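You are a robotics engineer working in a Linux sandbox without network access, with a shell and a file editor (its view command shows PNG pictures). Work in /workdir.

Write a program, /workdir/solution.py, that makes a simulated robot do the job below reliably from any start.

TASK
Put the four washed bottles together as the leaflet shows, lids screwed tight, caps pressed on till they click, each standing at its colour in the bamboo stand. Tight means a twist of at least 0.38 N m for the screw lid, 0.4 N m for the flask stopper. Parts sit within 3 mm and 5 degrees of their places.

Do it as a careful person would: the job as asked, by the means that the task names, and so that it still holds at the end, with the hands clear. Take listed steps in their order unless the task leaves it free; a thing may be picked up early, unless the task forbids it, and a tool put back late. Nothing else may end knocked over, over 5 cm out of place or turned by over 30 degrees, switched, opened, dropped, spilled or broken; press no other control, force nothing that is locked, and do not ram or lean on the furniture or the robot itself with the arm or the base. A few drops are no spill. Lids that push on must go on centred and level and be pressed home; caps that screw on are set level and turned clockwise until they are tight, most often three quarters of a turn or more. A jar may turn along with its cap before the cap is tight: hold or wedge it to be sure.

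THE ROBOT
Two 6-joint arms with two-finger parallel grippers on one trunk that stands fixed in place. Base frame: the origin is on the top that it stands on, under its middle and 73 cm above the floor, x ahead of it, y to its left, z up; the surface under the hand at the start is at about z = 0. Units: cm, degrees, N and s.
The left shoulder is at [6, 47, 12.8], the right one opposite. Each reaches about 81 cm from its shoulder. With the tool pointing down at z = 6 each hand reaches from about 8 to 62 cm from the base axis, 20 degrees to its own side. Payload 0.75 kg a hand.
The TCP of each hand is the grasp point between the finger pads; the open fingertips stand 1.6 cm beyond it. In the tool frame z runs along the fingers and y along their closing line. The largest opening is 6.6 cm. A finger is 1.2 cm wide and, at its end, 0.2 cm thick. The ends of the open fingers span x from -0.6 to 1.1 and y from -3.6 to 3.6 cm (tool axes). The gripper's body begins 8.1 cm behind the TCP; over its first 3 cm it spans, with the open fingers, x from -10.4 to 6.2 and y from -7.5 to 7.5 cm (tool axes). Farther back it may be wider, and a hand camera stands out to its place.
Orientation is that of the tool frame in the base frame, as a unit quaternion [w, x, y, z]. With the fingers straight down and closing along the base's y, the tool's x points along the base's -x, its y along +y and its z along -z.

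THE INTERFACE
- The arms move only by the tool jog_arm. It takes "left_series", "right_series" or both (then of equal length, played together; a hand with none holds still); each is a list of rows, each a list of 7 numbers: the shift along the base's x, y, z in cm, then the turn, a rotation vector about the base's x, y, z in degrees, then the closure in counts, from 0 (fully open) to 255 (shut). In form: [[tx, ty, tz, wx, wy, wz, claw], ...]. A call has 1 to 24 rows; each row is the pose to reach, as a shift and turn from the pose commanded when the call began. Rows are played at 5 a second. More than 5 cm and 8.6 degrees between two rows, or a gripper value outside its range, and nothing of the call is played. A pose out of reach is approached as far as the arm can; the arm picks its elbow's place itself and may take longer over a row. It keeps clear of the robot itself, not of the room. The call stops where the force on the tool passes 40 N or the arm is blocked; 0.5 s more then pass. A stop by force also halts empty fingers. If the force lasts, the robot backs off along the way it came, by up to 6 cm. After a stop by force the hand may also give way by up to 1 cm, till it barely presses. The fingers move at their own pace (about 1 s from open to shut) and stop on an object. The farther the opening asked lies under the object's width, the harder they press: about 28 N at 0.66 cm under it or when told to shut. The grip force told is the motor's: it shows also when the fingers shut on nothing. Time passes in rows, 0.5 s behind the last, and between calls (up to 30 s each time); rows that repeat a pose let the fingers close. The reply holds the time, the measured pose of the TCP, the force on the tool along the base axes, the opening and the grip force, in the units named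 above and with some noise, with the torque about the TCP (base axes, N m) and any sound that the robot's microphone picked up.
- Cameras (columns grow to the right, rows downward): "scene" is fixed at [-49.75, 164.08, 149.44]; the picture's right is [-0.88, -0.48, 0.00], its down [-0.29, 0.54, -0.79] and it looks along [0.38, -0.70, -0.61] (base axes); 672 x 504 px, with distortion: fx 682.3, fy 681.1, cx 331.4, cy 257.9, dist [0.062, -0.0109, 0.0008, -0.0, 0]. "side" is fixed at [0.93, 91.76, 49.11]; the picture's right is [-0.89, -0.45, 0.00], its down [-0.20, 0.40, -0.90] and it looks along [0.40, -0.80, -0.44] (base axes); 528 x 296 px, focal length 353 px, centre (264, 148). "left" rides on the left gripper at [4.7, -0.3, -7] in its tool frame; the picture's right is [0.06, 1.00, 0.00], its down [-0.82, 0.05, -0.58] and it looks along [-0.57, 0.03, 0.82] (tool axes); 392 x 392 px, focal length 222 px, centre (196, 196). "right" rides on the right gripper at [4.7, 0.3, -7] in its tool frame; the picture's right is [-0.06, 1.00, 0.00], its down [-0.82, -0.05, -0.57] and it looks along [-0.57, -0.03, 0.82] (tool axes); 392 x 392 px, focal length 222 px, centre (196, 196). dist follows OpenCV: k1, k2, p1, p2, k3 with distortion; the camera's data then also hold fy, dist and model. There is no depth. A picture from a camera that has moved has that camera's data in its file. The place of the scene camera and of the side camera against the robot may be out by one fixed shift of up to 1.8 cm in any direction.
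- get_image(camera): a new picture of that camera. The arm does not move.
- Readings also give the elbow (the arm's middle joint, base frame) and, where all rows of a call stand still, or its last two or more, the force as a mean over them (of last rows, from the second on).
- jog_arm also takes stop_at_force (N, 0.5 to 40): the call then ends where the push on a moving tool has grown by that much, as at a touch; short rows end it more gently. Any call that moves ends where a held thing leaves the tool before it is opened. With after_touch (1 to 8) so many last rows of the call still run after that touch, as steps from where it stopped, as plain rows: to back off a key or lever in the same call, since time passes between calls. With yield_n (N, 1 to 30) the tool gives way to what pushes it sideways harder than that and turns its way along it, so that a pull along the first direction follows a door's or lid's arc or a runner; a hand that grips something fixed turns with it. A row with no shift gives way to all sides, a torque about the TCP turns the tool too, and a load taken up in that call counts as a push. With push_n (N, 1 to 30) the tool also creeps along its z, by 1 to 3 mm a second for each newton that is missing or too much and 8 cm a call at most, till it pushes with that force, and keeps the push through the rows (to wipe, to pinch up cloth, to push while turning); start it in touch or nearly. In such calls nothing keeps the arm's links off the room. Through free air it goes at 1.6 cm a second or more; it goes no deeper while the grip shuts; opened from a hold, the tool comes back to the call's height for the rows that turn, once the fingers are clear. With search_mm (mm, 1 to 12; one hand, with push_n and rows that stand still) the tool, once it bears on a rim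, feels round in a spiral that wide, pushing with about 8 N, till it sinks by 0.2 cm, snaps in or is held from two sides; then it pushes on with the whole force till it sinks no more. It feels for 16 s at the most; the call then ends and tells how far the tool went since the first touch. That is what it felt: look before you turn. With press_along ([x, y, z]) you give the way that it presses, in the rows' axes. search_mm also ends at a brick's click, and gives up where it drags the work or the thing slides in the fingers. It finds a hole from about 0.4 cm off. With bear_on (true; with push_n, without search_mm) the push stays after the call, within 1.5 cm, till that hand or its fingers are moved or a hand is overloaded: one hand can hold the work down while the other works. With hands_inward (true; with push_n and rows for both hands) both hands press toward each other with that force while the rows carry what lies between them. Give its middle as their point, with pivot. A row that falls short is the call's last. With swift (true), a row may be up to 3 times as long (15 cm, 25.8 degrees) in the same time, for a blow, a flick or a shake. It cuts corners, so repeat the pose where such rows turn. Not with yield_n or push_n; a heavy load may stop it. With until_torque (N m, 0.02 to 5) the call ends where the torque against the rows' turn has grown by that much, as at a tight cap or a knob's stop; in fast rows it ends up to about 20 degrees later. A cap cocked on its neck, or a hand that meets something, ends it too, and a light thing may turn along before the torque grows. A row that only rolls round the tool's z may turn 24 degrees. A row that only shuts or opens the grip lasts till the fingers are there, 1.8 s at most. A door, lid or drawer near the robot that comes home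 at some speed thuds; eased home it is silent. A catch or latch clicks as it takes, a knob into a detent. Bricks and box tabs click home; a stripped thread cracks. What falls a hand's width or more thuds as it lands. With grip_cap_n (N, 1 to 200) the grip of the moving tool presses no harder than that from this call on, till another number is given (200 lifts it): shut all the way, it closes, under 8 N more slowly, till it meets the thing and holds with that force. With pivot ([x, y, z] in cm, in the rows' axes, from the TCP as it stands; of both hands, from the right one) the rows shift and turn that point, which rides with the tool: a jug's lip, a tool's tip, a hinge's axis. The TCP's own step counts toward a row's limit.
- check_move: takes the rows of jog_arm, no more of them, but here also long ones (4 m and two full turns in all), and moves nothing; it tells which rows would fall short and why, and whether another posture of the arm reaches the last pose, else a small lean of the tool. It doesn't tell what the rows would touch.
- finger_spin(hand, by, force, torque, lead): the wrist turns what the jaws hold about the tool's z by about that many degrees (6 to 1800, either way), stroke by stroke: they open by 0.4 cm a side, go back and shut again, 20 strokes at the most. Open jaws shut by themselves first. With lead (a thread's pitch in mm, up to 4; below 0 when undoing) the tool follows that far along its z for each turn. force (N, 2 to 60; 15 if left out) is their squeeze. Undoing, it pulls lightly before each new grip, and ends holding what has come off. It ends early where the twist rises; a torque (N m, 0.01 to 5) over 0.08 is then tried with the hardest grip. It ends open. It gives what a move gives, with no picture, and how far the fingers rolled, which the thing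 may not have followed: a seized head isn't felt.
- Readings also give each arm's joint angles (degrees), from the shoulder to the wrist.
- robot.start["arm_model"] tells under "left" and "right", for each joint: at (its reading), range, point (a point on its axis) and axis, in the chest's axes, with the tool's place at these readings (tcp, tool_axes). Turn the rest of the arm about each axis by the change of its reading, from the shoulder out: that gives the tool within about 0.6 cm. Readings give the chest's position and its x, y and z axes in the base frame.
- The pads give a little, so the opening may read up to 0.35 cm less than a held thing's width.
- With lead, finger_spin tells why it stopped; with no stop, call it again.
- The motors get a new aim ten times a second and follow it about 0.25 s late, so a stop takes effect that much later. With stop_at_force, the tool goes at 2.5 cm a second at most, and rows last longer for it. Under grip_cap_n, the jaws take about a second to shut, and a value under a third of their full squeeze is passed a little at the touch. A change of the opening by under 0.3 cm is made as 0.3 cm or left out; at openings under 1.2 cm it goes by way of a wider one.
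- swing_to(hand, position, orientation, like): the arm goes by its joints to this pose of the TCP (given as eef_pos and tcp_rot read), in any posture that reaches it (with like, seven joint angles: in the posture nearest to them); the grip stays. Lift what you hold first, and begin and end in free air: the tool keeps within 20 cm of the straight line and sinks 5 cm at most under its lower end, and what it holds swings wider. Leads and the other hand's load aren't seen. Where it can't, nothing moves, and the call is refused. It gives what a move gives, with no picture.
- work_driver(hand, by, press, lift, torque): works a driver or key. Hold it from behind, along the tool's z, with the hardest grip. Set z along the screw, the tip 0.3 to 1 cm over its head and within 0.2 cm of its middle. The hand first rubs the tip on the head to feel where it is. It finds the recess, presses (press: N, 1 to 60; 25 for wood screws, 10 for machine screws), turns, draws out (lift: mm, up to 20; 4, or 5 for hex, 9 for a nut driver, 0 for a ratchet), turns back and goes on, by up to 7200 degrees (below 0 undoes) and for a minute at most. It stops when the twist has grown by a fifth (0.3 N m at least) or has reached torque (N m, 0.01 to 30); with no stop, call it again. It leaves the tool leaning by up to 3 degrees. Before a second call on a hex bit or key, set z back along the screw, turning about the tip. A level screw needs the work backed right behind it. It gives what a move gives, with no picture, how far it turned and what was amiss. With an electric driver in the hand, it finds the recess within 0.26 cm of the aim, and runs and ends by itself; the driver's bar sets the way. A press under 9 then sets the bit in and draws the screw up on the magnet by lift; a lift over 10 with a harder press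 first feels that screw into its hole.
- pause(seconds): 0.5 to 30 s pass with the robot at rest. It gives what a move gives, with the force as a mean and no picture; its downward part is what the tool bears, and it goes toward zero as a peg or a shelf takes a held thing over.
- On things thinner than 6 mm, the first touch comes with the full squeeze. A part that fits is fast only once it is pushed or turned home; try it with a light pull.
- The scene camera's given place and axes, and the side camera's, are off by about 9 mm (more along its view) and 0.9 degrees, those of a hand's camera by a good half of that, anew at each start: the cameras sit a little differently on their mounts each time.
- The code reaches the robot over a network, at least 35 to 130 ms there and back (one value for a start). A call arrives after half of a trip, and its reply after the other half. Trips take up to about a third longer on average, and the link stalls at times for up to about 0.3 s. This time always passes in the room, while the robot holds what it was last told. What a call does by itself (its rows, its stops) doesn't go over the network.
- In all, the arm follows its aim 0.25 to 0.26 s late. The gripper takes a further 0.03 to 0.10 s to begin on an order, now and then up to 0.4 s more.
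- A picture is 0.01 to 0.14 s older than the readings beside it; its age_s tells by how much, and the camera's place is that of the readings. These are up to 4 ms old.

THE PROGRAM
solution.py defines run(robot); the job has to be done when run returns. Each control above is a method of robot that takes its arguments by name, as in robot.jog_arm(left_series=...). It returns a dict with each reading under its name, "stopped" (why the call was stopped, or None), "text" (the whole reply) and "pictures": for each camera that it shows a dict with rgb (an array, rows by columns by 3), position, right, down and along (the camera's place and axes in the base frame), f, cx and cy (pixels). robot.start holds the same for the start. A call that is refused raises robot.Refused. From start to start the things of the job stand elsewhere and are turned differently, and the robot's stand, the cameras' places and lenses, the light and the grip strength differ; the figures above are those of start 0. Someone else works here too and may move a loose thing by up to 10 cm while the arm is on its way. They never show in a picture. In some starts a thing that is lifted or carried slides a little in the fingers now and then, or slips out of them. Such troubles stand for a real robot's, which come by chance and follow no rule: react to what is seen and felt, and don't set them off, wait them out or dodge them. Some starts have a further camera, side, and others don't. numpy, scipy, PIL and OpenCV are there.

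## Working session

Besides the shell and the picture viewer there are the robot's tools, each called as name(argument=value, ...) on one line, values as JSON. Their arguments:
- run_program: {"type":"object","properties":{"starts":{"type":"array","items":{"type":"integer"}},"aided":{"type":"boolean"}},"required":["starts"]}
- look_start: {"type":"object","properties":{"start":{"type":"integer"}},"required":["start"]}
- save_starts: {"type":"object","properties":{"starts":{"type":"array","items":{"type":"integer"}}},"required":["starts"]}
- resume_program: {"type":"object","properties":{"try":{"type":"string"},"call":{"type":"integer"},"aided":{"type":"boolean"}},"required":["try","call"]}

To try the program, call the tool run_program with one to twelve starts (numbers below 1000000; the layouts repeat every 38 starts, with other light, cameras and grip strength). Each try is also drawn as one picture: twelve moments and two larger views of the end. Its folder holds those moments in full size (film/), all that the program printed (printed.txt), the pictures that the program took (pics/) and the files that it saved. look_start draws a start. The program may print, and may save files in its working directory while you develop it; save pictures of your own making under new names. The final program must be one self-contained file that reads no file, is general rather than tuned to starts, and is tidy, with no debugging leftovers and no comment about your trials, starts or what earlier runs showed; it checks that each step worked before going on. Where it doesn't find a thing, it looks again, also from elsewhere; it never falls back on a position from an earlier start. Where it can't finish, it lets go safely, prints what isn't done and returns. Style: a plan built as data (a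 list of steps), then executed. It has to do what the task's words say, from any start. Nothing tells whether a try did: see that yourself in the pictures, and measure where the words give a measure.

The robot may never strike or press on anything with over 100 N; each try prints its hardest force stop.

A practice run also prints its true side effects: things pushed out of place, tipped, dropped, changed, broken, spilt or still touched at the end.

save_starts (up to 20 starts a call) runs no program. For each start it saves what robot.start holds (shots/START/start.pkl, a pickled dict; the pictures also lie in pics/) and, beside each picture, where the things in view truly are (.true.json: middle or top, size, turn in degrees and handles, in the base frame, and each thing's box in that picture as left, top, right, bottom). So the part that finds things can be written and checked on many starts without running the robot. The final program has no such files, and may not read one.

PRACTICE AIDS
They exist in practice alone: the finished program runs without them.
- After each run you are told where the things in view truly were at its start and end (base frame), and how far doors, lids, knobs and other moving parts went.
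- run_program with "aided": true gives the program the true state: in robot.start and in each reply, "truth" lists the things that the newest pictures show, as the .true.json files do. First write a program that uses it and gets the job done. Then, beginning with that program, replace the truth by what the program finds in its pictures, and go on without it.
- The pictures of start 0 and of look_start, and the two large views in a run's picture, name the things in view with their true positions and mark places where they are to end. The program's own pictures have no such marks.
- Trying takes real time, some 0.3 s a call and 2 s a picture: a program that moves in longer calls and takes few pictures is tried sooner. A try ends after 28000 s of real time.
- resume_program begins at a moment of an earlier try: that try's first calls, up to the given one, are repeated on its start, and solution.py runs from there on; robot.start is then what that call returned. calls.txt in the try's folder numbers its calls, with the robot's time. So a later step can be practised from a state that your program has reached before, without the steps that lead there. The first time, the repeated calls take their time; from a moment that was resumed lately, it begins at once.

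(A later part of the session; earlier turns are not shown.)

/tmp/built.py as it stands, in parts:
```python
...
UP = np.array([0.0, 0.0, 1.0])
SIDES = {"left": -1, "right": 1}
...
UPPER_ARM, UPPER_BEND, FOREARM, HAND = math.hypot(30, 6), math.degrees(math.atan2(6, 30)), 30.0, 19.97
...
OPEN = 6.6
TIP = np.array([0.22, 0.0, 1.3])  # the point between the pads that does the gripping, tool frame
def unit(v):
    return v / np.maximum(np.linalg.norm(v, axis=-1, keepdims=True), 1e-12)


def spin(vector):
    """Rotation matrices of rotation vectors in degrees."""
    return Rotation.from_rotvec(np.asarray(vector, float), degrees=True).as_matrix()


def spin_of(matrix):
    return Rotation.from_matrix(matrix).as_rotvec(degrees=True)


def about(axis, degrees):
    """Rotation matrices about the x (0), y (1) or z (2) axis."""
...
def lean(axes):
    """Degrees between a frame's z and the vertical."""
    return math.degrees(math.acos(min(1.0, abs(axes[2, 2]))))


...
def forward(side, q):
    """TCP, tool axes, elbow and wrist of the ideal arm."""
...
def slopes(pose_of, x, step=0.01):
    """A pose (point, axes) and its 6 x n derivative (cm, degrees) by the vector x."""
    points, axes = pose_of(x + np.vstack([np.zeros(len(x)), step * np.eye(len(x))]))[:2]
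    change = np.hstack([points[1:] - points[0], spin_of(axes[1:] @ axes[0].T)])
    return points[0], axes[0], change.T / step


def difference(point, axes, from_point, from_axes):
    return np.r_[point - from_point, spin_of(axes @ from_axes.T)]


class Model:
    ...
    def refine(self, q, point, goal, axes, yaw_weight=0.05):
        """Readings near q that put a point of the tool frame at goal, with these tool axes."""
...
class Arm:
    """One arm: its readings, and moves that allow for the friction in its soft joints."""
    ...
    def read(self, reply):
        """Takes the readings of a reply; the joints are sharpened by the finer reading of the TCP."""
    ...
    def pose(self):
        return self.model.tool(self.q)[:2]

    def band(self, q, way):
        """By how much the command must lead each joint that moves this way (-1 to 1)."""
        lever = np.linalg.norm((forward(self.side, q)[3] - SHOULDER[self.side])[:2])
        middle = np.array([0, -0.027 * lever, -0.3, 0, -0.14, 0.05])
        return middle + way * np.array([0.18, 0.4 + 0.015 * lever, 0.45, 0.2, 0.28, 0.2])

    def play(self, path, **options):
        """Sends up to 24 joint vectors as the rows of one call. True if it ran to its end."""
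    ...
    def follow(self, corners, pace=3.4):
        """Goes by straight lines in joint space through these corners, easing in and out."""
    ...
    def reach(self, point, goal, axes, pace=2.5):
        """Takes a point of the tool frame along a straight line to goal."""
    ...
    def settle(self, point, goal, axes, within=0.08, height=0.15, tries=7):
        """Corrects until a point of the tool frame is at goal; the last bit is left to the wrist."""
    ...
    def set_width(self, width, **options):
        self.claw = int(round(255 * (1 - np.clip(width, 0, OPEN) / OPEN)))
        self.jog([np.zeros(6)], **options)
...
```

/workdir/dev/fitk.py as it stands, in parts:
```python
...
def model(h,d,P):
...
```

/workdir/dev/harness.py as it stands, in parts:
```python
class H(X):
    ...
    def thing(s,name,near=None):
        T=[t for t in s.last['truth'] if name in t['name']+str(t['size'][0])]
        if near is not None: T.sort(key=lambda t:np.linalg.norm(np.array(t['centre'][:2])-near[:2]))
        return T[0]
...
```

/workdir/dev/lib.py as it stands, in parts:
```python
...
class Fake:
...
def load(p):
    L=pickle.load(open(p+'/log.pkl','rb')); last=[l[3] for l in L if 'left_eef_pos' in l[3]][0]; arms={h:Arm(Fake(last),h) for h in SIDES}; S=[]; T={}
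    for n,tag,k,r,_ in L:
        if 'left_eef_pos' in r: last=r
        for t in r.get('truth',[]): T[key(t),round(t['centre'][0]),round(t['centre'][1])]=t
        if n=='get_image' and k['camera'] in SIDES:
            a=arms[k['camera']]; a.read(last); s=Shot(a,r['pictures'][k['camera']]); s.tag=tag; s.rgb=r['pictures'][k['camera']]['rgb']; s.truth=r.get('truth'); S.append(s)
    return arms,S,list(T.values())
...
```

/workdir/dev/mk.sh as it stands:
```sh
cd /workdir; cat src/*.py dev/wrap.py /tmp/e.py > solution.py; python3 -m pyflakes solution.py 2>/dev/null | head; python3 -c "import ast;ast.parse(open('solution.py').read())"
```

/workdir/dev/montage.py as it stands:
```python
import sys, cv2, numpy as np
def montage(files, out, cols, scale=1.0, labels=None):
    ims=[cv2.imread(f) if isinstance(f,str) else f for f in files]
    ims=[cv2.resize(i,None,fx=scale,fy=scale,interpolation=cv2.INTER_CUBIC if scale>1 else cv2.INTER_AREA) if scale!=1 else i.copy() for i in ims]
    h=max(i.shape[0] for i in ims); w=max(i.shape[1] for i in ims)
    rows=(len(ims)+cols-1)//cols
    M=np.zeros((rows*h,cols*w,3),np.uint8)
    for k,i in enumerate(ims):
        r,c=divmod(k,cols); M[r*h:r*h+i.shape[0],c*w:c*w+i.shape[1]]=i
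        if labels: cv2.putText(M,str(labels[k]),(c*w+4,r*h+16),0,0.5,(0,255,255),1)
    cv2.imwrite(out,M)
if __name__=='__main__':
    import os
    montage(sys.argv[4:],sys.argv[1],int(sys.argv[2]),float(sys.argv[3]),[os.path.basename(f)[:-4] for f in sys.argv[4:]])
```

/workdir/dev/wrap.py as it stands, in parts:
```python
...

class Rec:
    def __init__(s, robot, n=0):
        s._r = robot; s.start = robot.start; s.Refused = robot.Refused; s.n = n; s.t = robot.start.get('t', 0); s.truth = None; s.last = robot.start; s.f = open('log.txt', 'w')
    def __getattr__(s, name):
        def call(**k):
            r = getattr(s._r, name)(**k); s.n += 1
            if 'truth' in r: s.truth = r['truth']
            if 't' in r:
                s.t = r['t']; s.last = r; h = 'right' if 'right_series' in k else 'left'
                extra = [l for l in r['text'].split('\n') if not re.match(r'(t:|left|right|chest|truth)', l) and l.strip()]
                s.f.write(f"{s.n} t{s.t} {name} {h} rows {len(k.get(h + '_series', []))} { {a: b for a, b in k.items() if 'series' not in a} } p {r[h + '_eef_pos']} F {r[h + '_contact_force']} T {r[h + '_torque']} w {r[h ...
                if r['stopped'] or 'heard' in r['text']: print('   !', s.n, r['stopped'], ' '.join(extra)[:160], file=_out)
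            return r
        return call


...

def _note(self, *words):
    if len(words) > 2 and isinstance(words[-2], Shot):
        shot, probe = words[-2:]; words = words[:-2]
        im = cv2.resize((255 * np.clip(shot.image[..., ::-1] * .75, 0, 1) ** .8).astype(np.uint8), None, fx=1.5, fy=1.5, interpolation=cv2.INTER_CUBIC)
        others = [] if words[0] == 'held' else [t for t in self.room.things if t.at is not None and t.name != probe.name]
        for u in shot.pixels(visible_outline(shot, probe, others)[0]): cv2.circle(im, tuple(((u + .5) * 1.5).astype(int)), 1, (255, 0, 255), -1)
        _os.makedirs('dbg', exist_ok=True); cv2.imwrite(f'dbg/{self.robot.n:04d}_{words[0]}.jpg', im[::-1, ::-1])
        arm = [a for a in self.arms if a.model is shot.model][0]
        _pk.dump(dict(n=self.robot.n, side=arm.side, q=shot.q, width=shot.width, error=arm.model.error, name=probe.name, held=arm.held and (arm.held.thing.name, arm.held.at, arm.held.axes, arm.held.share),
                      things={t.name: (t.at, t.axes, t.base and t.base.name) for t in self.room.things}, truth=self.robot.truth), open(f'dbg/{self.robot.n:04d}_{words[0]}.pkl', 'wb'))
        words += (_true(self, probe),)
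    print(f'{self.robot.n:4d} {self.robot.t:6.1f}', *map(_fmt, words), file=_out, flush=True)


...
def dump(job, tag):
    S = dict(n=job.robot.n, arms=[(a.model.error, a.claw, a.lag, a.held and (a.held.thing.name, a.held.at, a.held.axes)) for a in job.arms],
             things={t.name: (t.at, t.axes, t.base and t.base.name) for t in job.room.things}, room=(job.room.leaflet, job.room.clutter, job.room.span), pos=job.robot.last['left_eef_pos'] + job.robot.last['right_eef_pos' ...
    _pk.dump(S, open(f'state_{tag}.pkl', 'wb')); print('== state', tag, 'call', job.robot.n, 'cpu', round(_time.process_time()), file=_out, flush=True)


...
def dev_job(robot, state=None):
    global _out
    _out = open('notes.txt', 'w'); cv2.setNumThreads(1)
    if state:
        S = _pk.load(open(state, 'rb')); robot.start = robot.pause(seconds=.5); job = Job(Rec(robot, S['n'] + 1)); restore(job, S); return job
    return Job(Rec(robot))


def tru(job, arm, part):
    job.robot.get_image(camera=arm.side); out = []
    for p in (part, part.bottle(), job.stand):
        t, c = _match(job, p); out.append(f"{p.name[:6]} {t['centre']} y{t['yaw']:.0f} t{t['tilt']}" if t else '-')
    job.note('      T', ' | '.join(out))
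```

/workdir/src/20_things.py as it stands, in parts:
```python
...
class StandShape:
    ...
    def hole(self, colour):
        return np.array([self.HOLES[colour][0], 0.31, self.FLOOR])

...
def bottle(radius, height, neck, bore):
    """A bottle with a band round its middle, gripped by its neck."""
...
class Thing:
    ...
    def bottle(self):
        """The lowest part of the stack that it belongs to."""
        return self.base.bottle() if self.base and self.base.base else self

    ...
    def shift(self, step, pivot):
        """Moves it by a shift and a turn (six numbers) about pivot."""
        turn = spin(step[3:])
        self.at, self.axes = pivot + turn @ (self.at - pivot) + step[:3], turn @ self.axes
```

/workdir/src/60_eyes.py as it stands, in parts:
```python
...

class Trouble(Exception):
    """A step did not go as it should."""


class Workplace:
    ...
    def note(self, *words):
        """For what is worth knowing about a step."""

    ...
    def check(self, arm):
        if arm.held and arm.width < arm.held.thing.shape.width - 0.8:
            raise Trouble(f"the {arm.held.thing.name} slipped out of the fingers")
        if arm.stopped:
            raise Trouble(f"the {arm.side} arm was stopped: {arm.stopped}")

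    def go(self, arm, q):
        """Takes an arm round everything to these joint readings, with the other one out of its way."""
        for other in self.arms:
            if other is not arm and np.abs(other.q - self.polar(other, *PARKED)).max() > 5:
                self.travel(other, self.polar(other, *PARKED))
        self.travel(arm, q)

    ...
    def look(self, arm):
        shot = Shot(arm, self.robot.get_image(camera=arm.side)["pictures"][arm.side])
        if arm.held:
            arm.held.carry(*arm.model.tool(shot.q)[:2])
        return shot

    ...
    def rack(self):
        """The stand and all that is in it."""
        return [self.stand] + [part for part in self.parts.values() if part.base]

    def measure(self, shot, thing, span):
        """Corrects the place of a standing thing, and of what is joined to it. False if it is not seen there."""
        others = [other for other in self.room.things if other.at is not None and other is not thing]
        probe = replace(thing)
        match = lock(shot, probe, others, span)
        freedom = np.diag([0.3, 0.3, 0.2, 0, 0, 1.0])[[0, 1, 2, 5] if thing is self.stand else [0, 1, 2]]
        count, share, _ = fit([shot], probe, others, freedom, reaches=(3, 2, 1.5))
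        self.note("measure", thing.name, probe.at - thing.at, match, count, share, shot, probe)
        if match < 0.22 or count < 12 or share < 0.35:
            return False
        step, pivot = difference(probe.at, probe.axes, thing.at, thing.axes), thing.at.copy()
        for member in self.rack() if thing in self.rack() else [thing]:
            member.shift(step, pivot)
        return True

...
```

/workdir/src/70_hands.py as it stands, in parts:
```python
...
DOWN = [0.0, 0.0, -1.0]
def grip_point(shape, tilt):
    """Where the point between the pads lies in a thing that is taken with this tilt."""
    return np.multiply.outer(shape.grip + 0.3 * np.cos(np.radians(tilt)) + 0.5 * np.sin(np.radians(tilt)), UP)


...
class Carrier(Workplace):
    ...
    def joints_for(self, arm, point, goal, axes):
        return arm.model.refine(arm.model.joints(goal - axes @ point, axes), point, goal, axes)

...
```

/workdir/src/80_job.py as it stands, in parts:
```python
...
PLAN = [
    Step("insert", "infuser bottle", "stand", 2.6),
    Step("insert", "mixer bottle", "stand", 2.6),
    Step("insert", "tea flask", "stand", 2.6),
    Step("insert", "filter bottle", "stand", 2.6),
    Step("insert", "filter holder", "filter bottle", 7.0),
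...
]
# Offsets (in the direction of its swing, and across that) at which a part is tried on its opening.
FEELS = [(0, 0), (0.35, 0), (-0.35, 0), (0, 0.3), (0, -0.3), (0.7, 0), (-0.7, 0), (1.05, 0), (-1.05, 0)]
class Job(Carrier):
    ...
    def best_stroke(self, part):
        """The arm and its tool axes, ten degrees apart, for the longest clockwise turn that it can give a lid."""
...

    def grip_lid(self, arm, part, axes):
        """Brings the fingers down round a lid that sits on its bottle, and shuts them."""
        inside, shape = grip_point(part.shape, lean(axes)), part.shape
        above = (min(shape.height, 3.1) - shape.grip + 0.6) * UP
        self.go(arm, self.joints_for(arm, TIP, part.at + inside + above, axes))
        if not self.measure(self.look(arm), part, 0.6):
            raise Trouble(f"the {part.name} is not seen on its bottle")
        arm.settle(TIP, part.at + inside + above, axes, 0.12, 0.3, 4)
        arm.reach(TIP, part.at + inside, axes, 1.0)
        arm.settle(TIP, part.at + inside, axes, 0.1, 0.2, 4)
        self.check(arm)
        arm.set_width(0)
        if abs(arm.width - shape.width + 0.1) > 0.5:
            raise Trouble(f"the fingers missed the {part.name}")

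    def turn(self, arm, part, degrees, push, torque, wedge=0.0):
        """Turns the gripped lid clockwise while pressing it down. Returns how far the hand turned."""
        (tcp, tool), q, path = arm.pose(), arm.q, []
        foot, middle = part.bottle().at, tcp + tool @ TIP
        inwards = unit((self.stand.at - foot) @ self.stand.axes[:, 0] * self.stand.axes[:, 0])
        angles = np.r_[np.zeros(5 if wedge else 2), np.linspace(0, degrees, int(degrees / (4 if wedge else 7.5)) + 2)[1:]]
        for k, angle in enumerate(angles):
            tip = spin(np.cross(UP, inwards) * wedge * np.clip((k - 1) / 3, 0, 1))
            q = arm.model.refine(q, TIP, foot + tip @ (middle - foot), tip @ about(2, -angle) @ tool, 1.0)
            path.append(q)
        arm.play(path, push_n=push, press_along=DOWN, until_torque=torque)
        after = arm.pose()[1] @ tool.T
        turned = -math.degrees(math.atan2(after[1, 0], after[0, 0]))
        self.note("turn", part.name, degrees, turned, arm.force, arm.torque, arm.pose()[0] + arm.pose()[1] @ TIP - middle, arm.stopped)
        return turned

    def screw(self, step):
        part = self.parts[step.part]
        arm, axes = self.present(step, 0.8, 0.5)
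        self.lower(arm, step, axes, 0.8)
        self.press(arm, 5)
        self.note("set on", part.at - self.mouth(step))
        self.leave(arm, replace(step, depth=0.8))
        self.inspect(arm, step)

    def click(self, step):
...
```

resume_program(try="024_start11", call=453, aided=true)

```text
start 11: the program ran to its end; ended at 629 s after 49 calls; force stops 0; side effects: none; picture: runs/025_start11/film.png
truly, at the start (base frame, cm): bamboo bottle stand middle [43.3, 11.1, 1.7], turned 80.0 degrees; infuser bottle middle [44.9, 37.9, 8.0], turned -15.0 degrees; fruit basket middle [41.9, -13.4, 4.9], turned 97.0 degrees; pip sieve middle [26.4, 7.9, 1.3], turned 58.0 degrees; mixer bottle middle [52.0, -27.7, 7.5], turned 108.0 degrees; wire mixing ball middle [29.9, 18.3, 1.8], turned 174.0 degrees; strainer middle [43.3, -30.5, 1.3], turned -35.0 degrees; tea flask middle [66.8, 50.0, 8.3], turned -132.0 degrees; tea basket middle [31.1, 39.2, 3.6], turned 142.0 degrees; filter bottle middle [56.1, -18.6, 8.5], turned 37.0 degrees; filter holder middle [55.3, 51.6, 4.1], turned -45.0 degrees; carbon filter middle [28.5, -27.4, 2.6], turned -174.0 degrees; screw lid middle [32.4, -15.8, 2.3], turned 13.0 degrees; spout cap middle [31.1, 27.4, 1.0], turned -131.0 degrees; screw lid middle [20.9, 44.4, 2.2], turned -55.0 degrees; spout cap middle [20.0, 10.3, 1.0], turned 71.0 degrees
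truly, at the end (base frame, cm): bamboo bottle stand middle [43.3, 11.1, 1.7], turned 80.0 degrees; infuser bottle middle [40.8, -2.2, 8.8], turned -67.0 degrees; fruit basket middle [40.7, -2.1, 13.2], turned 97.0 degrees; pip sieve middle [40.7, -2.1, 18.4], turned 30.0 degrees; mixer bottle middle [42.3, 6.6, 8.3], turned 141.0 degrees; strainer middle [42.3, 6.7, 15.7], turned -35.0 degrees; tea flask middle [43.7, 15.7, 9.1], turned -176.0 degrees; filter bottle middle [45.5, 24.5, 9.3], turned 172.0 degrees; filter holder middle [45.5, 24.5, 14.9], turned -81.0 degrees; screw lid middle [40.8, -2.2, 17.9], turned 57.0 degrees; spout cap middle [31.1, 27.4, 1.0], turned -131.0 degrees; screw lid middle [42.3, 6.6, 17.2], turned -109.0 degrees; spout cap middle [20.0, 10.3, 1.0], turned 71.0 degrees; flask stopper middle [43.7, 15.7, 17.9], turned -14.0 degrees; flask cup middle [22.2, 55.4, 1.7], turned 133.0 degrees; screw lid middle [45.5, 24.5, 19.3], turned -64.0 degrees
  arm,axes=job.best_stroke(part); job.grip_lid(arm,part,axes[0])
                                    ~~~~~~~~~~~~^^^^^^^^^^^^^^^^^^
  File "solution.py", line 1812, in grip_lid
    raise Trouble(f"the {part.name} is not seen on its bottle")
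<run_path>.Trouble: the blue lid is not seen on its bottle
```

```bash
cd /workdir; grep -vE "held|measure" runs/025_start11/notes.txt | cut -c1-190 | sed 's/bamboo//; s/  */ /g'
```

```text
 454 555.3 STEP green lid
 460 563.0 T green [40.8, -2.0, 18.3] y15 t0 | infuse [40.8, -2.0, 8.8] y-57 t0 | stand [43.3, 11.1, 1.7] y80 t0
 461 567.5 turn green lid 120 118.56 [-4.90 -11.10 11.20] [-0.60 0.06 0.16] [0.34 -0.28 -0.17] None
 462 567.5 T green [40.8, -2.1, 18.2] y-104 t0 | infuse [40.8, -2.1, 8.8] y-62 t0 | stand [43.3, 11.1, 1.7] y80 t0
 470 583.5 turn green lid 100 98.94 [-4.90 -10.80 10.50] [-0.28 -0.11 0.15] [0.36 -0.20 -0.15] None
 471 583.5 T green [40.9, -2.1, 18.1] y157 t1 | infuse [40.8, -2.0, 8.8] y-64 t1 | stand [43.3, 11.1, 1.7] y80 t0
 482 600.7 turn green lid 100 99.02 [-4.50 -10.40 10.40] [-0.47 -0.13 0.18] [0.37 -0.30 -0.14] None
 483 600.7 T green [40.9, -2.1, 18.0] y58 t1 | infuse [40.8, -2.0, 8.8] y-72 t1 | stand [43.3, 11.1, 1.7] y80 t0
 496 616.9 T green [40.7, -2.1, 18.2] y57 t1 | infuse [40.7, -2.1, 9.1] y-67 t1 | stand [43.3, 11.1, 1.7] y80 t0
 498 619.4 total 317.91
 498 619.4 STEP blue lid
```

```bash
cd /workdir; tail -22 runs/025_start11/log.txt | cut -c1-330 | sed "s/jog_arm//; s/'press_along.*until/until/"; tail -7 runs/025_start11/notes.txt | cut -c1-250; d=runs/025_start11/dbg; python3 dev/montage.py /tmp/m.jpg 4 0.6 $(ls $d/*.jpg | tail -4)
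```

```text
477 t592.1  right rows 1 {} p [41.05, -2.23, 20.44] F [6.1, 7.2, 1.8] T [0.02, -0.11, -0.05] w 6.58 None 
478 t593.7  right rows 5 {} p [40.95, -2.36, 16.97] F [8.4, 10.8, 3.4] T [-0.2, 0.08, 0.03] w 6.58 None 
479 t594.6  right rows 1 {} p [40.93, -2.32, 17.28] F [-9.3, -9.3, -4.1] T [0.15, -0.09, -0.01] w 6.58 None 
480 t595.4  right rows 1 {} p [40.97, -2.21, 17.29] F [1.5, 1.9, 0.3] T [-0.14, 0.1, 0.04] w 6.58 None 
481 t596.9  right rows 1 {} p [40.99, -2.19, 17.33] F [-3.9, -4.2, -0.5] T [0.05, -0.04, -0.02] w 5.42 None 
482 t600.7  right rows 16 {'push_n': 8, until_torque': 0.25} p [41.12, -2.08, 18.03] F [-4.5, -10.4, 10.4] T [-0.47, -0.13, 0.18] w 5.43 None 
484 t601.8  right rows 1 {} p [40.71, -1.71, 16.22] F [-1.9, -3.9, 0.9] T [0.05, 0.01, 0.03] w 6.6 None 
485 t603.2  right rows 4 {} p [40.68, -1.6, 17.49] F [-6.2, -11.8, -4.4] T [0.12, -0.1, 0.06] w 6.6 None 
486 t606.3  right rows 11 {} p [38.4, -20.41, 35.23] F [-0.4, -0.3, -3.9] T [0.08, -0.17, 0.03] w 6.6 None 
487 t609.1  right rows 11 {} p [40.94, -2.12, 20.25] F [-7.6, -8.6, -3.9] T [-0.18, 0.1, 0.06] w 6.6 None 
489 t610.9  right rows 5 {} p [41.16, -2.22, 17.31] F [9.9, 9.8, 3.9] T [-0.2, 0.05, 0.06] w 6.6 None 
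490 t611.7  right rows 1 {} p [40.94, -2.31, 17.33] F [-3.2, -3.8, -3.0] T [0.08, -0.13, -0.08] w 6.6 None 
491 t612.5  right rows 1 {} p [40.99, -2.26, 17.51] F [-4.0, -3.6, -2.1] T [-0.18, 0.12, 0.03] w 6.6 None 
492 t613.3  right rows 1 {} p [41.12, -2.13, 17.17] F [9.2, 9.7, 3.6] T [-0.05, 0.18, 0.08] w 6.6 None 
493 t614.1  right rows 1 {} p [41.06, -2.19, 17.2] F [0.6, 0.8, -0.8] T [0.12, -0.09, -0.04] w 6.6 None 
494 t615.6  right rows 1 {} p [41.05, -2.21, 17.2] F [3.1, 2.8, 0.4] T [0.01, 0.04, 0.05] w 5.5 None 
495 t616.9  right rows 16 {'push_n': 8, until_torque': 0.25} p [40.92, -2.3, 17.51] F [-8.4, -8.2, -5.2] T [0.03, -0.15, -0.04] w 5.5 stopped in row 4 (right hand): the torque grew by the amount asked; the commanded pose is now the measured one stopped in row 4 (right hand): the torque gr
497 t618.0  right rows 1 {} p [40.88, -2.26, 17.79] F [-7.7, -8.8, -3.2] T [0.09, -0.16, -0.07] w 6.6 None 
498 t619.4  right rows 4 {} p [41.12, -2.04, 19.28] F [-8.8, -8.8, -4.7] T [0.12, -0.08, -0.04] w 6.6 None 
499 t622.3  right rows 11 {} p [39.73, -20.69, 25.42] F [6.6, 5.1, 3.4] T [0.15, -0.12, 0.04] w 6.6 None 
500 t625.2  right rows 11 {} p [23.57, -47.57, 32.76] F [4.4, 0.7, 3.1] T [0.02, -0.15, 0.01] w 6.6 None 
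501 t629.3  left rows 17 {} p [42.33, 6.62, 20.31] F [-4.9, 5.5, -1.8] T [0.15, 0.09, -0.01] w 6.6 None 
 488  609.1 measure green lid [-0.01 0.02 -0.10] 0.43 117.81 0.73 | true [-0.15 -0.61 -0.09] tilt 0 yaw 58.0
   ! 495 stopped in row 4 (right hand): the torque grew by the amount asked; the commanded pose is now the measured one stopped in row 4 (right hand): the torque grew by the amount asked; the commanded pose is now the measured one
 495  616.9 turn green lid 100 1.39 [-8.40 -8.20 -5.20] [0.03 -0.15 -0.04] [-0.10 -0.08 0.33] stopped in row 4 (right hand): the torque grew by the amount asked; the commanded pose is now the measured one
 496  616.9       T green  [40.7, -2.1, 18.2] y57 t1 | infuse [40.7, -2.1, 9.1] y-67 t1 | stand [43.3, 11.1, 1.7] y80 t0
 498  619.4 total 317.91
 498  619.4 STEP blue lid
 502  629.3 measure blue lid [0.59 -0.29 -0.09] 0.30 45.40 0.32 | true [-0.59 -0.60 0.40] tilt 0 yaw -109.0
```

View /tmp/m.jpg

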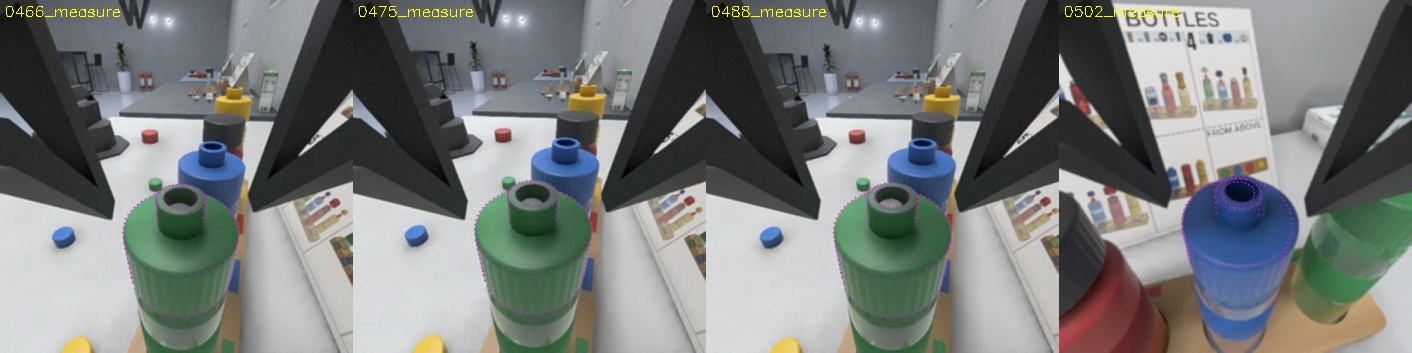

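```bash
cd /workdir; python3 - <<'E'
p='src/80_job.py'; s=open(p).read()
old=s[s.index("    def grip_lid"):s.index("    def screw")]
new='''    def grip_lid(self, arm, part, axes):
        """Brings the fingers down round a lid that sits on its bottle, and shuts them."""
        inside, above = grip_point(part.shape, lean(axes)), LID_LIFT * UP
        tcp, tool = arm.pose()
        if np.linalg.norm(tcp + tool @ TIP - part.at - inside - above) < 1.5 and abs(lean(tool) - lean(axes)) < 3:
            yaw = (spin_of(axes @ tool.T)[2] + 90) % 360 - 90
            arm.follow([self.joints_for(arm, TIP, part.at + inside + above, about(2, -back) @ axes)
                        for back in np.linspace(yaw, 0, int(abs(yaw) / 15) + 2)[1:]])
        else:
            self.go(arm, self.joints_for(arm, TIP, part.at + inside + above, axes))
        if not self.measure(self.look(arm), part, 0.6):
            raise Trouble(f"the {part.name} is not seen on its bottle")
        arm.settle(TIP, part.at + inside + above, axes, 0.15, 0.4, 3)
        arm.reach(TIP, part.at + inside, axes, 1.0)
        arm.settle(TIP, part.at + inside, axes, 0.13, 0.3, 3)
        self.check(arm)
        arm.set_width(0)
        if abs(arm.width - part.shape.width + 0.1) > 0.5:
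            raise Trouble(f"the fingers missed the {part.name}")

    def turn(self, arm, part, degrees, push, torque, wedge=0.0):
        """Turns the gripped lid clockwise, pressing it down and leaning its bottle by wedge, so that it jams in its hole.

        Lets go of it and returns how far the hand turned, and whether the torque was reached.
        """
        (tcp, tool), q, path = arm.pose(), arm.q, []
        foot, middle = part.bottle().at, tcp + tool @ TIP
        inwards = unit((self.stand.at - foot) @ self.stand.axes[:, 0] * self.stand.axes[:, 0])
        angles = np.r_[np.zeros(6 if wedge else 2), np.linspace(0, degrees, int(degrees / 7.5) + 2)[1:]]
        for k, angle in enumerate(angles):
            tip = spin(np.cross(UP, inwards) * wedge * np.clip((k - 1) / 4, 0, 1))
            q = arm.model.refine(q, TIP, foot + tip @ (middle - foot), tip @ about(2, -angle) @ tool, 1.0)
            path.append(q)
        arm.play(path, push_n=push, press_along=DOWN, until_torque=torque)
        tight = "torque" in (arm.stopped or "")
        after = arm.pose()[1] @ tool.T
        turned = (90 - math.degrees(math.atan2(after[1, 0], after[0, 0]))) % 360 - 90
        self.note("turn", part.name, degrees, turned, arm.force, arm.torque, arm.pose()[0] + arm.pose()[1] @ TIP - middle, tight)
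        self.note("T", arm, part)
        axes = about(2, -turned) @ tool
        arm.play([arm.model.refine(arm.q, TIP, middle, axes, 1.0)] * 4, push_n=1, press_along=DOWN)
        self.note("eased", arm.pose()[0] + arm.pose()[1] @ TIP - middle)
        arm.set_width(OPEN)
        self.note("opened", arm.pose()[0] + arm.pose()[1] @ TIP - middle)
        arm.reach(TIP, middle + LID_LIFT * UP, axes, 1.2)
        arm.settle(TIP, middle + LID_LIFT * UP, axes, 0.5, 0.6, 2)
        self.note("lifted", arm.pose()[0] + arm.pose()[1] @ TIP - middle)
        return turned, tight

'''
s=s.replace(old,new).replace('''# Offsets (in''','''LID_LIFT = 3.1  # from the grip on a lid to where the open fingers can swing over it
# Offsets (in''')
open(p,'w').write(s)
p='src/60_eyes.py'; s=open(p).read()
s=s.replace('''        for member in self.rack() if thing in self.rack() else [thing]:
            member.shift(step, pivot)
''','''        for member in self.rack() if thing in self.rack() else [thing]:
            member.shift(step * [1, 1, member is thing or thing.name not in SCREWED, 1, 1, 1], pivot)
''').replace('''

class Trouble''','''SCREWED = ("yellow lid", "blue lid", "green lid", "stopper")


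class Trouble''')
open(p,'w').write(s)
p='dev/wrap.py'; s=open(p).read()
s=s.replace('''def _note(self, *words):
''','''def _note(self, *words):
    if words[0] == 'T': return tru(self, *words[1:]) if TRU else None
''').replace("job.note('      T', ' | '","job.note('  t', ' | '").replace("class Rec:","TRU = False\n\n\nclass Rec:").replace("' '.join(extra)[:160]","'' if r['stopped'] else ' '.join(extra)[:160]").replace("s.n, r['stopped'], ''","s.n, str(r['stopped'])[:70], ''")
open(p,'w').write(s)
E
cat > /tmp/e.py <<'E'
TRU=True
def run(robot):
    job=dev_job(robot,'/workdir/runs/024_start11/state_15.pkl')
    try:
        for step in [PLAN[14],PLAN[11]]:
            part=job.parts[step.part]; total=0; job.note('STEP',part.name)
            while total<440:
                arm,axes=job.best_stroke(part); job.grip_lid(arm,part,axes[0])
                if total==0: tru(job,arm,part)
                t,stop=job.turn(arm,part,min(10*(len(axes)-1),150),6,0.4); total+=t
            dump(job,step.part[:3])
            for wedge in (0,4,6,8):
                arm,axes=job.best_stroke(part); job.grip_lid(arm,part,axes[len(axes)//2-3]); job.note('wedge',wedge)
                job.turn(arm,part,60,10,0.9,wedge)
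    except Exception: print(_tb.format_exc()[-300:])
E
sh dev/mk.sh
```

```text
(no output)
```

resume_program(try="024_start11", call=453, aided=true)

```text
start 11: the program ran to its end; ended at 673 s after 77 calls; force stops 0; side effects: wb green lid is still touched; picture: runs/026_start11/film.png
truly, at the start (base frame, cm): bamboo bottle stand middle [43.3, 11.1, 1.7], turned 80.0 degrees; infuser bottle middle [44.9, 37.9, 8.0], turned -15.0 degrees; fruit basket middle [41.9, -13.4, 4.9], turned 97.0 degrees; pip sieve middle [26.4, 7.9, 1.3], turned 58.0 degrees; mixer bottle middle [52.0, -27.7, 7.5], turned 108.0 degrees; wire mixing ball middle [29.9, 18.3, 1.8], turned 174.0 degrees; strainer middle [43.3, -30.5, 1.3], turned -35.0 degrees; tea flask middle [66.8, 50.0, 8.3], turned -132.0 degrees; tea basket middle [31.1, 39.2, 3.6], turned 142.0 degrees; filter bottle middle [56.1, -18.6, 8.5], turned 37.0 degrees; filter holder middle [55.3, 51.6, 4.1], turned -45.0 degrees; carbon filter middle [28.5, -27.4, 2.6], turned -174.0 degrees; screw lid middle [32.4, -15.8, 2.3], turned 13.0 degrees; spout cap middle [31.1, 27.4, 1.0], turned -131.0 degrees; screw lid middle [20.9, 44.4, 2.2], turned -55.0 degrees; spout cap middle [20.0, 10.3, 1.0], turned 71.0 degrees
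truly, at the end (base frame, cm): bamboo bottle stand middle [43.3, 11.1, 1.7], turned 80.0 degrees; infuser bottle middle [41.7, -1.5, 9.1], turned 117.0 degrees; mixer bottle middle [42.3, 6.6, 8.3], turned 141.0 degrees; tea flask middle [43.7, 15.7, 9.1], turned -175.0 degrees; filter bottle middle [45.5, 24.5, 9.3], turned 172.0 degrees; filter holder middle [45.5, 24.5, 14.9], turned -81.0 degrees; screw lid middle [43.0, -0.4, 17.9], turned 96.0 degrees; spout cap middle [31.1, 27.4, 1.0], turned -131.0 degrees; screw lid middle [42.3, 6.6, 17.2], turned -109.0 degrees; spout cap middle [20.0, 10.3, 1.0], turned 71.0 degrees; flask stopper middle [43.7, 15.7, 17.9], turned -13.0 degrees; flask cup middle [22.2, 55.4, 1.7], turned 133.0 degrees; screw lid middle [45.5, 24.5, 19.3], turned -64.0 degrees; spout cap middle [30.8, -3.4, 1.0], turned 9.0 degrees; leaflet middle [66.0, 12.4, 13.3], turned -90.0 degrees
art,axes[len(axes)//2-3]); job.note('wedge',wedge)
                                    ~~~~~~~~~~~~^^^^^^^^^^^^^^^^^^^^^^^^^^^^^^^
  File "solution.py", line 1819, in grip_lid
    raise Trouble(f"the {part.name} is not seen on its bottle")
<run_path>.Trouble: the green lid is not seen on its bottle
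```

```bash
cd /workdir; grep -vE " held | measure " runs/026_start11/notes.txt | cut -c12-190 | sed 's/bamboo//; s/  */ /g' | awk '/^ ?(eased|opened|lifted)/{printf " %s", $0; next}{printf "\n%s", $0}' | cut -c1-260
```

```text
 STEP green lid
 t green [40.8, -2.0, 18.3] y15 t0 | infuse [40.8, -2.0, 8.8] y-57 t0 | stand [43.3, 11.1, 1.7] y80 t0
 turn green lid 120 118.62 [-4.90 -11.90 9.50] [-0.65 0.12 0.18] [0.26 -0.31 -0.09] False
 t green [40.8, -2.1, 18.2] y-103 t1 | infuse [40.8, -2.1, 8.8] y-71 t1 | stand [43.3, 11.1, 1.7] y80 t0  eased [0.35 0.07 -0.10]  opened [-0.23 0.55 -1.76]  lifted [-0.13 0.16 3.04]
 turn green lid 100 99.27 [-5.20 -10.70 9.70] [-0.44 -0.02 0.10] [0.34 -0.25 -0.13] False
 t green [40.8, -2.1, 18.1] y155 t0 | infuse [40.7, -2.0, 8.8] y-79 t0 | stand [43.3, 11.1, 1.7] y80 t0  eased [0.33 0.10 -0.11]  opened [-0.29 0.54 -1.90]  lifted [-0.09 -0.00 2.55]
 turn green lid 100 99.25 [-3.70 -9.60 9.00] [-0.21 -0.19 0.18] [0.33 -0.11 -0.06] False
 t green [40.8, -2.1, 18.0] y53 t1 | infuse [40.7, -2.0, 8.8] y-105 t1 | stand [43.3, 11.1, 1.7] y80 t0  eased [0.30 0.20 -0.09]  opened [-0.13 0.45 -1.62]  lifted [-0.11 0.08 3.13]
 turn green lid 100 99.35 [-3.80 -10.30 8.30] [-0.33 -0.10 0.12] [0.33 -0.25 -0.11] False
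 t green [40.8, -2.1, 17.9] y-47 t0 | infuse [40.8, -2.0, 8.8] y-124 t0 | stand [43.3, 11.1, 1.7] y80 t0  eased [0.28 0.12 -0.06]  opened [-0.27 0.44 -1.65]  lifted [0.01 0.16 3.07]
 turn green lid 100 99.08 [-3.70 -10.40 9.40] [-0.37 -0.15 0.18] [0.33 -0.20 -0.06] False
 t green [40.7, -2.1, 17.8] y-148 t1 | infuse [40.6, -2.1, 8.8] y-151 t0 | stand [43.3, 11.1, 1.7] y80 t0  eased [0.33 0.11 -0.10]  opened [-0.21 0.50 -1.60]  lifted [-0.11 0.05 2.93]
e call 505 cpu 2
 wedge 0
 turn green lid 60 58.91 [-4.60 -9.70 11.90] [-0.14 -0.09 0.35] [0.25 0.00 -0.02] False
 t green [40.7, -2.0, 17.8] y152 t0 | infuse [40.7, -2.0, 8.8] y173 t0 | stand [43.3, 11.1, 1.7] y80 t0  eased [0.33 0.12 0.00]  opened [0.03 0.06 -2.14]  lifted [0.01 -0.13 3.19]
 wedge 4
 turn green lid 60 59.38 [-2.80 -10.70 11.90] [0.05 -0.11 0.42] [0.73 0.80 0.15] False
 t green [41.1, -0.9, 17.9] y92 t5 | infuse [40.8, -1.6, 9.0] y113 t5 | stand [43.3, 11.1, 1.7] y80 t0  eased [0.11 -0.10 0.00]  opened [0.10 -0.08 0.03]  lifted [-0.29 0.27 2.73]
```

```bash
cd /workdir; tail -12 runs/026_start11/log.txt | cut -c1-200 | sed "s/jog_arm//; s/'press_along.*until/until/"; tail -3 runs/026_start11/notes.txt | cut -c1-250; d=runs/026_start11/dbg; python3 dev/montage.py /tmp/m.jpg 3 0.7 $(ls $d/*.jpg | tail -2) $(ls runs/026_start11/film/* | tail -1)
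```

```text
516 t652.6  right rows 1 {} p [40.87, -1.97, 15.53] F [-4.3, -6.9, -1.8] T [0.12, -0.13, 0.06] w 6.57 None 
517 t654.4  right rows 6 {} p [40.54, -1.9, 20.01] F [-0.9, 0.0, -4.0] T [0.19, -0.09, 0.04] w 6.57 None 
518 t655.2  right rows 1 {} p [40.75, -2.19, 20.81] F [2.2, 3.7, -0.5] T [-0.01, -0.03, -0.01] w 6.57 None 
519 t657.8  right rows 10 {} p [40.9, -2.23, 20.14] F [-7.6, -8.5, -4.9] T [0.1, -0.14, 0.01] w 6.57 None 
521 t659.6  right rows 5 {} p [40.85, -2.23, 17.09] F [8.3, 8.3, 1.6] T [-0.17, 0.11, -0.02] w 6.57 None 
522 t661.1  right rows 1 {} p [40.74, -2.15, 17.08] F [8.4, 10.0, 2.2] T [-0.13, 0.11, 0.06] w 5.5 None 
523 t664.7  right rows 15 {'push_n': 10, until_torque': 0.9} p [41.39, -0.99, 17.86] F [-2.8, -10.7, 11.9] T [0.05, -0.11, 0.42] w 5.49 None 
525 t666.2  right rows 4 {'push_n': 1, 'press_along': [0.0, 0.0, -1.0]} p [40.81, -1.95, 17.67] F [2.5, -1.4, 6.5] T [0.07, -0.35, 0.2] w 5.49 None 
526 t667.6  right rows 1 {} p [40.8, -1.93, 17.69] F [-3.2, -4.0, -2.4] T [0.13, -0.04, 0.05] w 6.58 None 
527 t669.2  right rows 5 {} p [39.96, -1.75, 20.16] F [-3.4, -5.1, -4.5] T [0.1, -0.11, 0.0] w 6.6 None 
528 t670.0  right rows 1 {} p [40.41, -1.61, 20.37] F [0.6, 0.8, -0.8] T [-0.16, 0.15, -0.05] w 6.58 None 
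529 t672.6  right rows 10 {} p [41.0, -2.1, 19.84] F [-3.8, -5.4, 2.8] T [-0.01, -0.26, -0.06] w 6.6 None 
 526  667.6 opened [0.10 -0.08 0.03]
 528  670.0 lifted [-0.29 0.27 2.73]
 530  672.6 measure green lid [0.39 -0.30 0.02] 0.10 26.73 0.17 | true [1.83 1.33 0.09] tilt 11 yaw 96.0
```

View /tmp/m.jpg

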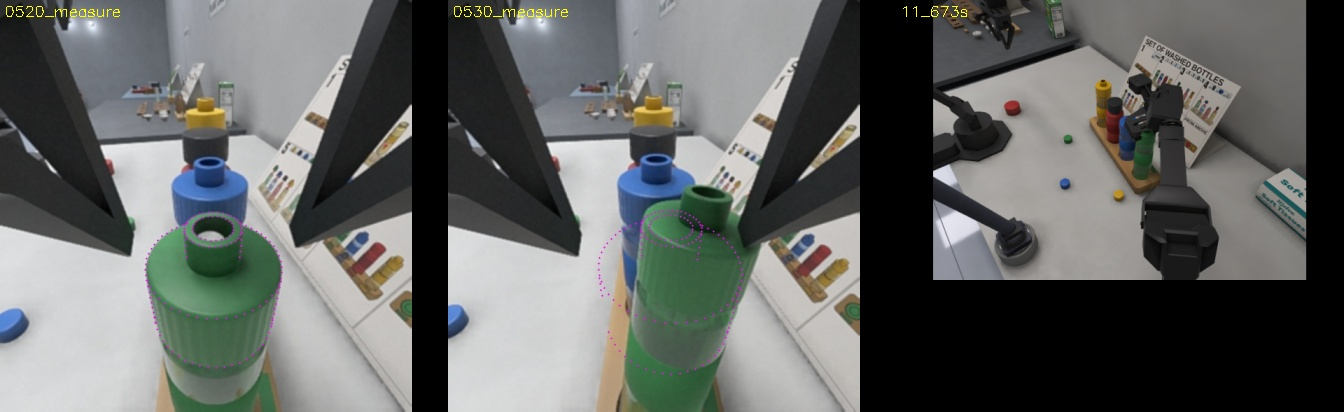

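```bash
cd /workdir; cat dev/lib.py | head -30; ls runs/*/log.pkl | tr '\n' ' '; python3 - <<'E'
import pickle
L=pickle.load(open('/workdir/runs/017_start2/log.pkl','rb'))
print(type(L),len(L)); x=L[3]; print(type(x), [type(y) for y in x] if not isinstance(x,dict) else x.keys()); print(str(x)[:300])
E
```

```text
import sys,glob,json,pickle,os,time
sys.path.insert(0,'/workdir/dev')
_src=''.join(open(f).read() for f in sorted(glob.glob('/workdir/src/*.py')))
open('/tmp/built.py','w').write(_src); exec(compile(_src,'/tmp/built.py','exec'))
from montage import montage
np.set_printoptions(precision=2,suppress=True,linewidth=190,floatmode='fixed',sign=' ')
def key(t):
    n=t['name']
    if n=='screw lid': n={5.6:'green lid',5.8:'blue lid',5.4:'yellow lid'}.get(t['size'][0],n)
    return n
def tours():
    D={}
    for p in sorted(glob.glob('/workdir/runs/01[56]_start*'))+sorted(glob.glob('/workdir/tours/*')):
        if os.path.exists(p+'/log.pkl'): D[int(p.split('start')[1])]=p
    return dict(sorted(D.items()))
class Fake:
    def __init__(s,r): s.start=r
def load(p):
    L=pickle.load(open(p+'/log.pkl','rb')); last=[l[3] for l in L if 'left_eef_pos' in l[3]][0]; arms={h:Arm(Fake(last),h) for h in SIDES}; S=[]; T={}
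    for n,tag,k,r,_ in L:
        if 'left_eef_pos' in r: last=r
        for t in r.get('truth',[]): T[key(t),round(t['centre'][0]),round(t['centre'][1])]=t
        if n=='get_image' and k['camera'] in SIDES:
            a=arms[k['camera']]; a.read(last); s=Shot(a,r['pictures'][k['camera']]); s.tag=tag; s.rgb=r['pictures'][k['camera']]['rgb']; s.truth=r.get('truth'); S.append(s)
    return arms,S,list(T.values())
def draw(shot,things,scale=1,others=None,crop=None):
    im=cv2.resize((255*np.clip(shot.image[...,::-1]*.75,0,1)**.8).astype(np.uint8),None,fx=scale,fy=scale,interpolation=cv2.INTER_CUBIC)
    for t in things:
        if t.at is None: continue
        for u in shot.pixels(visible_outline(shot,t,others if others is not None else [o for o in things if o.at is not None])[0]): cv2.circle(im,tuple(((u+.5)*scale).astype(int)),1 if scale>1.5 else 0,(255,0,255),-1)
runs/004_start2/log.pkl runs/005_start12/log.pkl runs/005_start2/log.pkl runs/006_start22/log.pkl runs/006_start7/log.pkl runs/007_start7/log.pkl runs/008_start2/log.pkl runs/009_start2/log.pkl runs/010_start2/log.pkl runs/011_start2/log.pkl runs/012_start2/log.pkl runs/015_start0/log.pkl runs/015_start2/log.pkl runs/016_start1/log.pkl runs/016_start10/log.pkl runs/016_start11/log.pkl runs/016_start12/log.pkl runs/016_start13/log.pkl runs/016_start3/log.pkl runs/016_start4/log.pkl runs/016_start5/log.pkl runs/016_start6/log.pkl runs/016_start7/log.pkl runs/016_start8/log.pkl runs/016_start9/log.pkl runs/017_start2/log.pkl <class 'list'> 88
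<class 'tuple'> [<class 'str'>, <class 'str'>, <class 'dict'>, <class 'dict'>, <class 'int'>]
('get_image', 'infuser bottle', {'camera': 'left'}, {'stopped': None, 'text': 'taken', 'taken': '', 'truth': [{'name': 'bamboo bottle stand', 'centre': [37.2, 3.9, 1.7], 'size': [37.0, 9.4, 3.4], 'yaw': -94.0, 'tilt': 0, 'foot_top_z': [0.0, 3.4]}, {'name': 'infuser bottle', 'centre': [67.8, 33.7, 8.
```

```bash
cd /workdir; cat > dev/stiff.py <<'E'
from lib import *
R=[]
for p in sorted(glob.glob('/workdir/runs/01[567]_start*')):
    L=pickle.load(open(p+'/log.pkl','rb')); first=[l[3] for l in L if 'left_eef_pos' in l[3]][0]
    for h in SIDES:
        a=Arm(Fake(first),h); cmd=None; rows=[]
        for n,tag,k,r,_ in L:
            if 'left_eef_pos' not in r: continue
            a.read(r)
            if cmd is None:
                if n=='jog_arm' and h+'_series' in k: continue
                cmd=forward(h,a.q+a.band(a.q,0)*0)[:2]; q0=a.q
                continue
            if n=='jog_arm' and h+'_series' in k:
                if r['stopped'] or len(k)>1: break
                row=np.array(k[h+'_series'][-1]); cmd=cmd[0]+row[:3],spin(row[3:6])@cmd[1]
                J=slopes(lambda q:forward(h,q),a.q)[2]   # cm/deg, deg/deg
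                tau=J[:3].T@a.force/100*57.296+J[3:].T@a.torque
                t,ax=forward(h,a.q)[:2]; d=difference(cmd[0],cmd[1],t,ax)
                rows.append((J,tau,d,a.q.copy()))
        if len(rows)>8: R.append((p[-10:],h,rows))
print(len(R),[len(r[2]) for r in R])
# d = J (tau/K + gravity) + constant offset per run (unknown first command)
def grav(q):
    up,fo,ha=np.sin(np.radians([q[1]+UPPER_BEND,q[1]+q[2],q[1]+q[2]+q[4]])); return up,fo,ha
for p,h,rows in R[:30:3]:
    A=[];b=[]
    for J,tau,d,q in rows:
        up,fo,ha=grav(q); Ji=np.linalg.inv(J)
        M=np.hstack([np.diag(tau),np.zeros((6,6)),Ji]); M[1,6:9]=up,fo,ha; M[2,9:11]=fo,ha; M[4,11]=ha
        A.append(M); b.append(Ji@d)
    A=np.vstack(A);b=np.concatenate(b); x=np.linalg.solve(A.T@A+1e-3*np.eye(18),A.T@b)
    print(p,h[0],len(rows),'deg/Nm',x[:6],'g',x[6:12],'res',(b-A@x).reshape(-1,6).std(0))
E
cd dev; python3 stiff.py
```

```text
30 [13, 14, 12, 14, 13, 14, 13, 14, 13, 14, 13, 14, 13, 14, 13, 14, 13, 14, 13, 14, 13, 14, 13, 14, 13, 14, 13, 14, 27, 21]
015_start0 l 13 deg/Nm [-1.04  0.80 -0.23 -0.85  0.09 -0.43] g [-0.80 -0.85  0.32  0.45 -0.82  0.10] res [ 0.37  0.71  0.32  0.19  0.25  0.24]
015_start2 r 14 deg/Nm [-0.24  1.56 -0.18 -0.89 -0.03 -1.24] g [-0.99 -0.81 -0.82  0.40 -1.48 -0.42] res [ 0.33  0.35  0.49  0.23  0.52  0.18]
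16_start10 l 13 deg/Nm [-0.47 -0.01 -0.30 -0.33  0.05 -3.82] g [-0.14 -0.38 -1.10  0.34 -0.98 -0.42] res [ 0.26  0.74  0.31  0.20  0.27  0.26]
16_start11 r 14 deg/Nm [ 0.19  0.08 -0.23 -2.30 -0.07  0.98] g [ 1.33 -0.10 -2.41  0.24 -0.55 -0.16] res [ 0.27  0.37  0.34  0.28  0.53  0.27]
16_start13 l 13 deg/Nm [-0.21  0.45 -0.23 -0.68  0.02 -8.10] g [-0.56 -0.35 -1.14  0.46 -0.76 -0.29] res [ 0.33  0.71  0.22  0.25  0.22  0.22]
016_start3 r 14 deg/Nm [-0.01  0.39 -0.23 -0.61 -0.06  4.19] g [ 0.58 -0.22 -1.79  0.49 -0.39 -0.89] res [ 0.27  0.55  0.31  0.33  0.44  0.26]
016_start5 l 13 deg/Nm [-0.34  2.11 -0.26 -0.07  0.04 -3.86] g [-0.88 -0.89  0.16  0.56 -1.47  0.20] res [ 0.36  0.51  0.34  0.25  0.25  0.24]
016_start6 r 14 deg/Nm [-0.23  0.37 -0.12 -0.13 -0.10 -4.06] g [ 0.10 -0.43 -1.47  0.74 -0.51 -0.49] res [ 0.30  0.39  0.52  0.44  0.64  0.29]
016_start8 l 13 deg/Nm [-0.37  0.80 -0.20  0.22 -0.02 -3.88] g [-0.75 -0.76 -0.29  0.08  0.24 -0.91] res [ 0.29  0.61  0.22  0.14  0.28  0.20]
016_start9 r 14 deg/Nm [-0.12  0.05 -0.30 -1.52 -0.02 -2.88] g [ 0.90 -0.17 -1.55  0.50 -0.96  0.11] res [ 0.31  0.49  0.28  0.27  0.44  0.18]
```

```bash
cd /workdir; cat > dev/stiff.py <<'E'
from lib import *
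D=[]
for p in sorted(glob.glob('/workdir/runs/0*/log.pkl')):
    L=pickle.load(open(p,'rb'))
    for h in SIDES:
        prev=None; a=None; E=[]
        for l in L:
            n,k,r=l[0],[x for x in l if isinstance(x,dict)][0],[x for x in l if isinstance(x,dict)][-1]
            if 'left_eef_pos' not in r: continue
            a=a or Arm(Fake(r),h); a.read(r)
            J=slopes(lambda q:forward(h,q),a.q)[2]; tau=J[:3].T@a.force/100*57.296+J[3:].T@a.torque
            if prev and n=='jog_arm' and h+'_series' in k and not r['stopped'] and len(k)==1:
                row=np.array(k[h+'_series'][-1])[:6]; dq=a.q-prev[0]
                if np.abs(dq).max()<3 and np.linalg.cond(J)<60: E.append(np.r_[np.linalg.solve((J+prev[2])/2,row)-dq,tau-prev[1]])
            prev=a.q.copy(),tau,J
        if len(E)>7:
            E=np.array(E); k=(E[:,:6]*E[:,6:]).sum(0)/(E[:,6:]**2).sum(0)
            print(p[14:25],h[0],len(E),'deg/Nm',k,'sd',E[:,:6].std(0),'res',(E[:,:6]-k*E[:,6:]).std(0)); D.append(E)
E
cd dev; python3 stiff.py
```

```text
005_start12 l 46 deg/Nm [-0.20  0.47 -0.21  0.10  0.07 -3.29] sd [ 0.21  0.64  0.49  0.16  0.31  0.37] res [ 0.19  0.53  0.25  0.16  0.30  0.36]
005_start12 r 57 deg/Nm [-0.22  0.41 -0.24 -0.11  0.11 -0.65] sd [ 0.17  0.59  0.55  0.23  0.28  0.29] res [ 0.16  0.48  0.25  0.23  0.25  0.29]
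005_start2/ l 42 deg/Nm [-0.21  0.30 -0.19  0.01  0.08 -3.80] sd [ 0.23  0.63  0.53  0.18  0.30  0.33] res [ 0.22  0.58  0.38  0.18  0.28  0.31]
005_start2/ r 49 deg/Nm [-0.23  0.31 -0.22  0.20  0.20 -0.81] sd [ 0.22  0.63  0.59  0.28  0.36  0.38] res [ 0.20  0.54  0.44  0.28  0.29  0.38]
008_start2/ r 26 deg/Nm [-0.01 -0.13 -0.13 -0.36 -0.01  0.04] sd [ 0.06  0.50  0.48  0.18  0.28  0.23] res [ 0.06  0.31  0.33  0.18  0.28  0.23]
009_start2/ r 16 deg/Nm [ 0.01 -0.00 -0.05 -0.61  0.03 -1.86] sd [ 0.12  0.27  0.35  0.26  0.31  0.36] res [ 0.12  0.27  0.33  0.24  0.31  0.34]
011_start2/ l 50 deg/Nm [-0.04 -0.15 -0.10 -0.22  0.04 -2.82] sd [ 0.09  0.52  0.40  0.12  0.31  0.25] res [ 0.09  0.42  0.34  0.12  0.31  0.19]
012_start2/ l 21 deg/Nm [-0.06  0.01 -0.08  0.01 -0.01 -0.94] sd [ 0.13  0.30  0.33  0.09  0.26  0.23] res [ 0.13  0.30  0.32  0.09  0.26  0.23]
012_start2/ r 15 deg/Nm [-0.00 -0.09 -0.01 -0.82 -0.04 10.34] sd [ 0.11  0.31  0.44  0.35  0.42  0.46] res [ 0.11  0.27  0.44  0.32  0.42  0.39]
```

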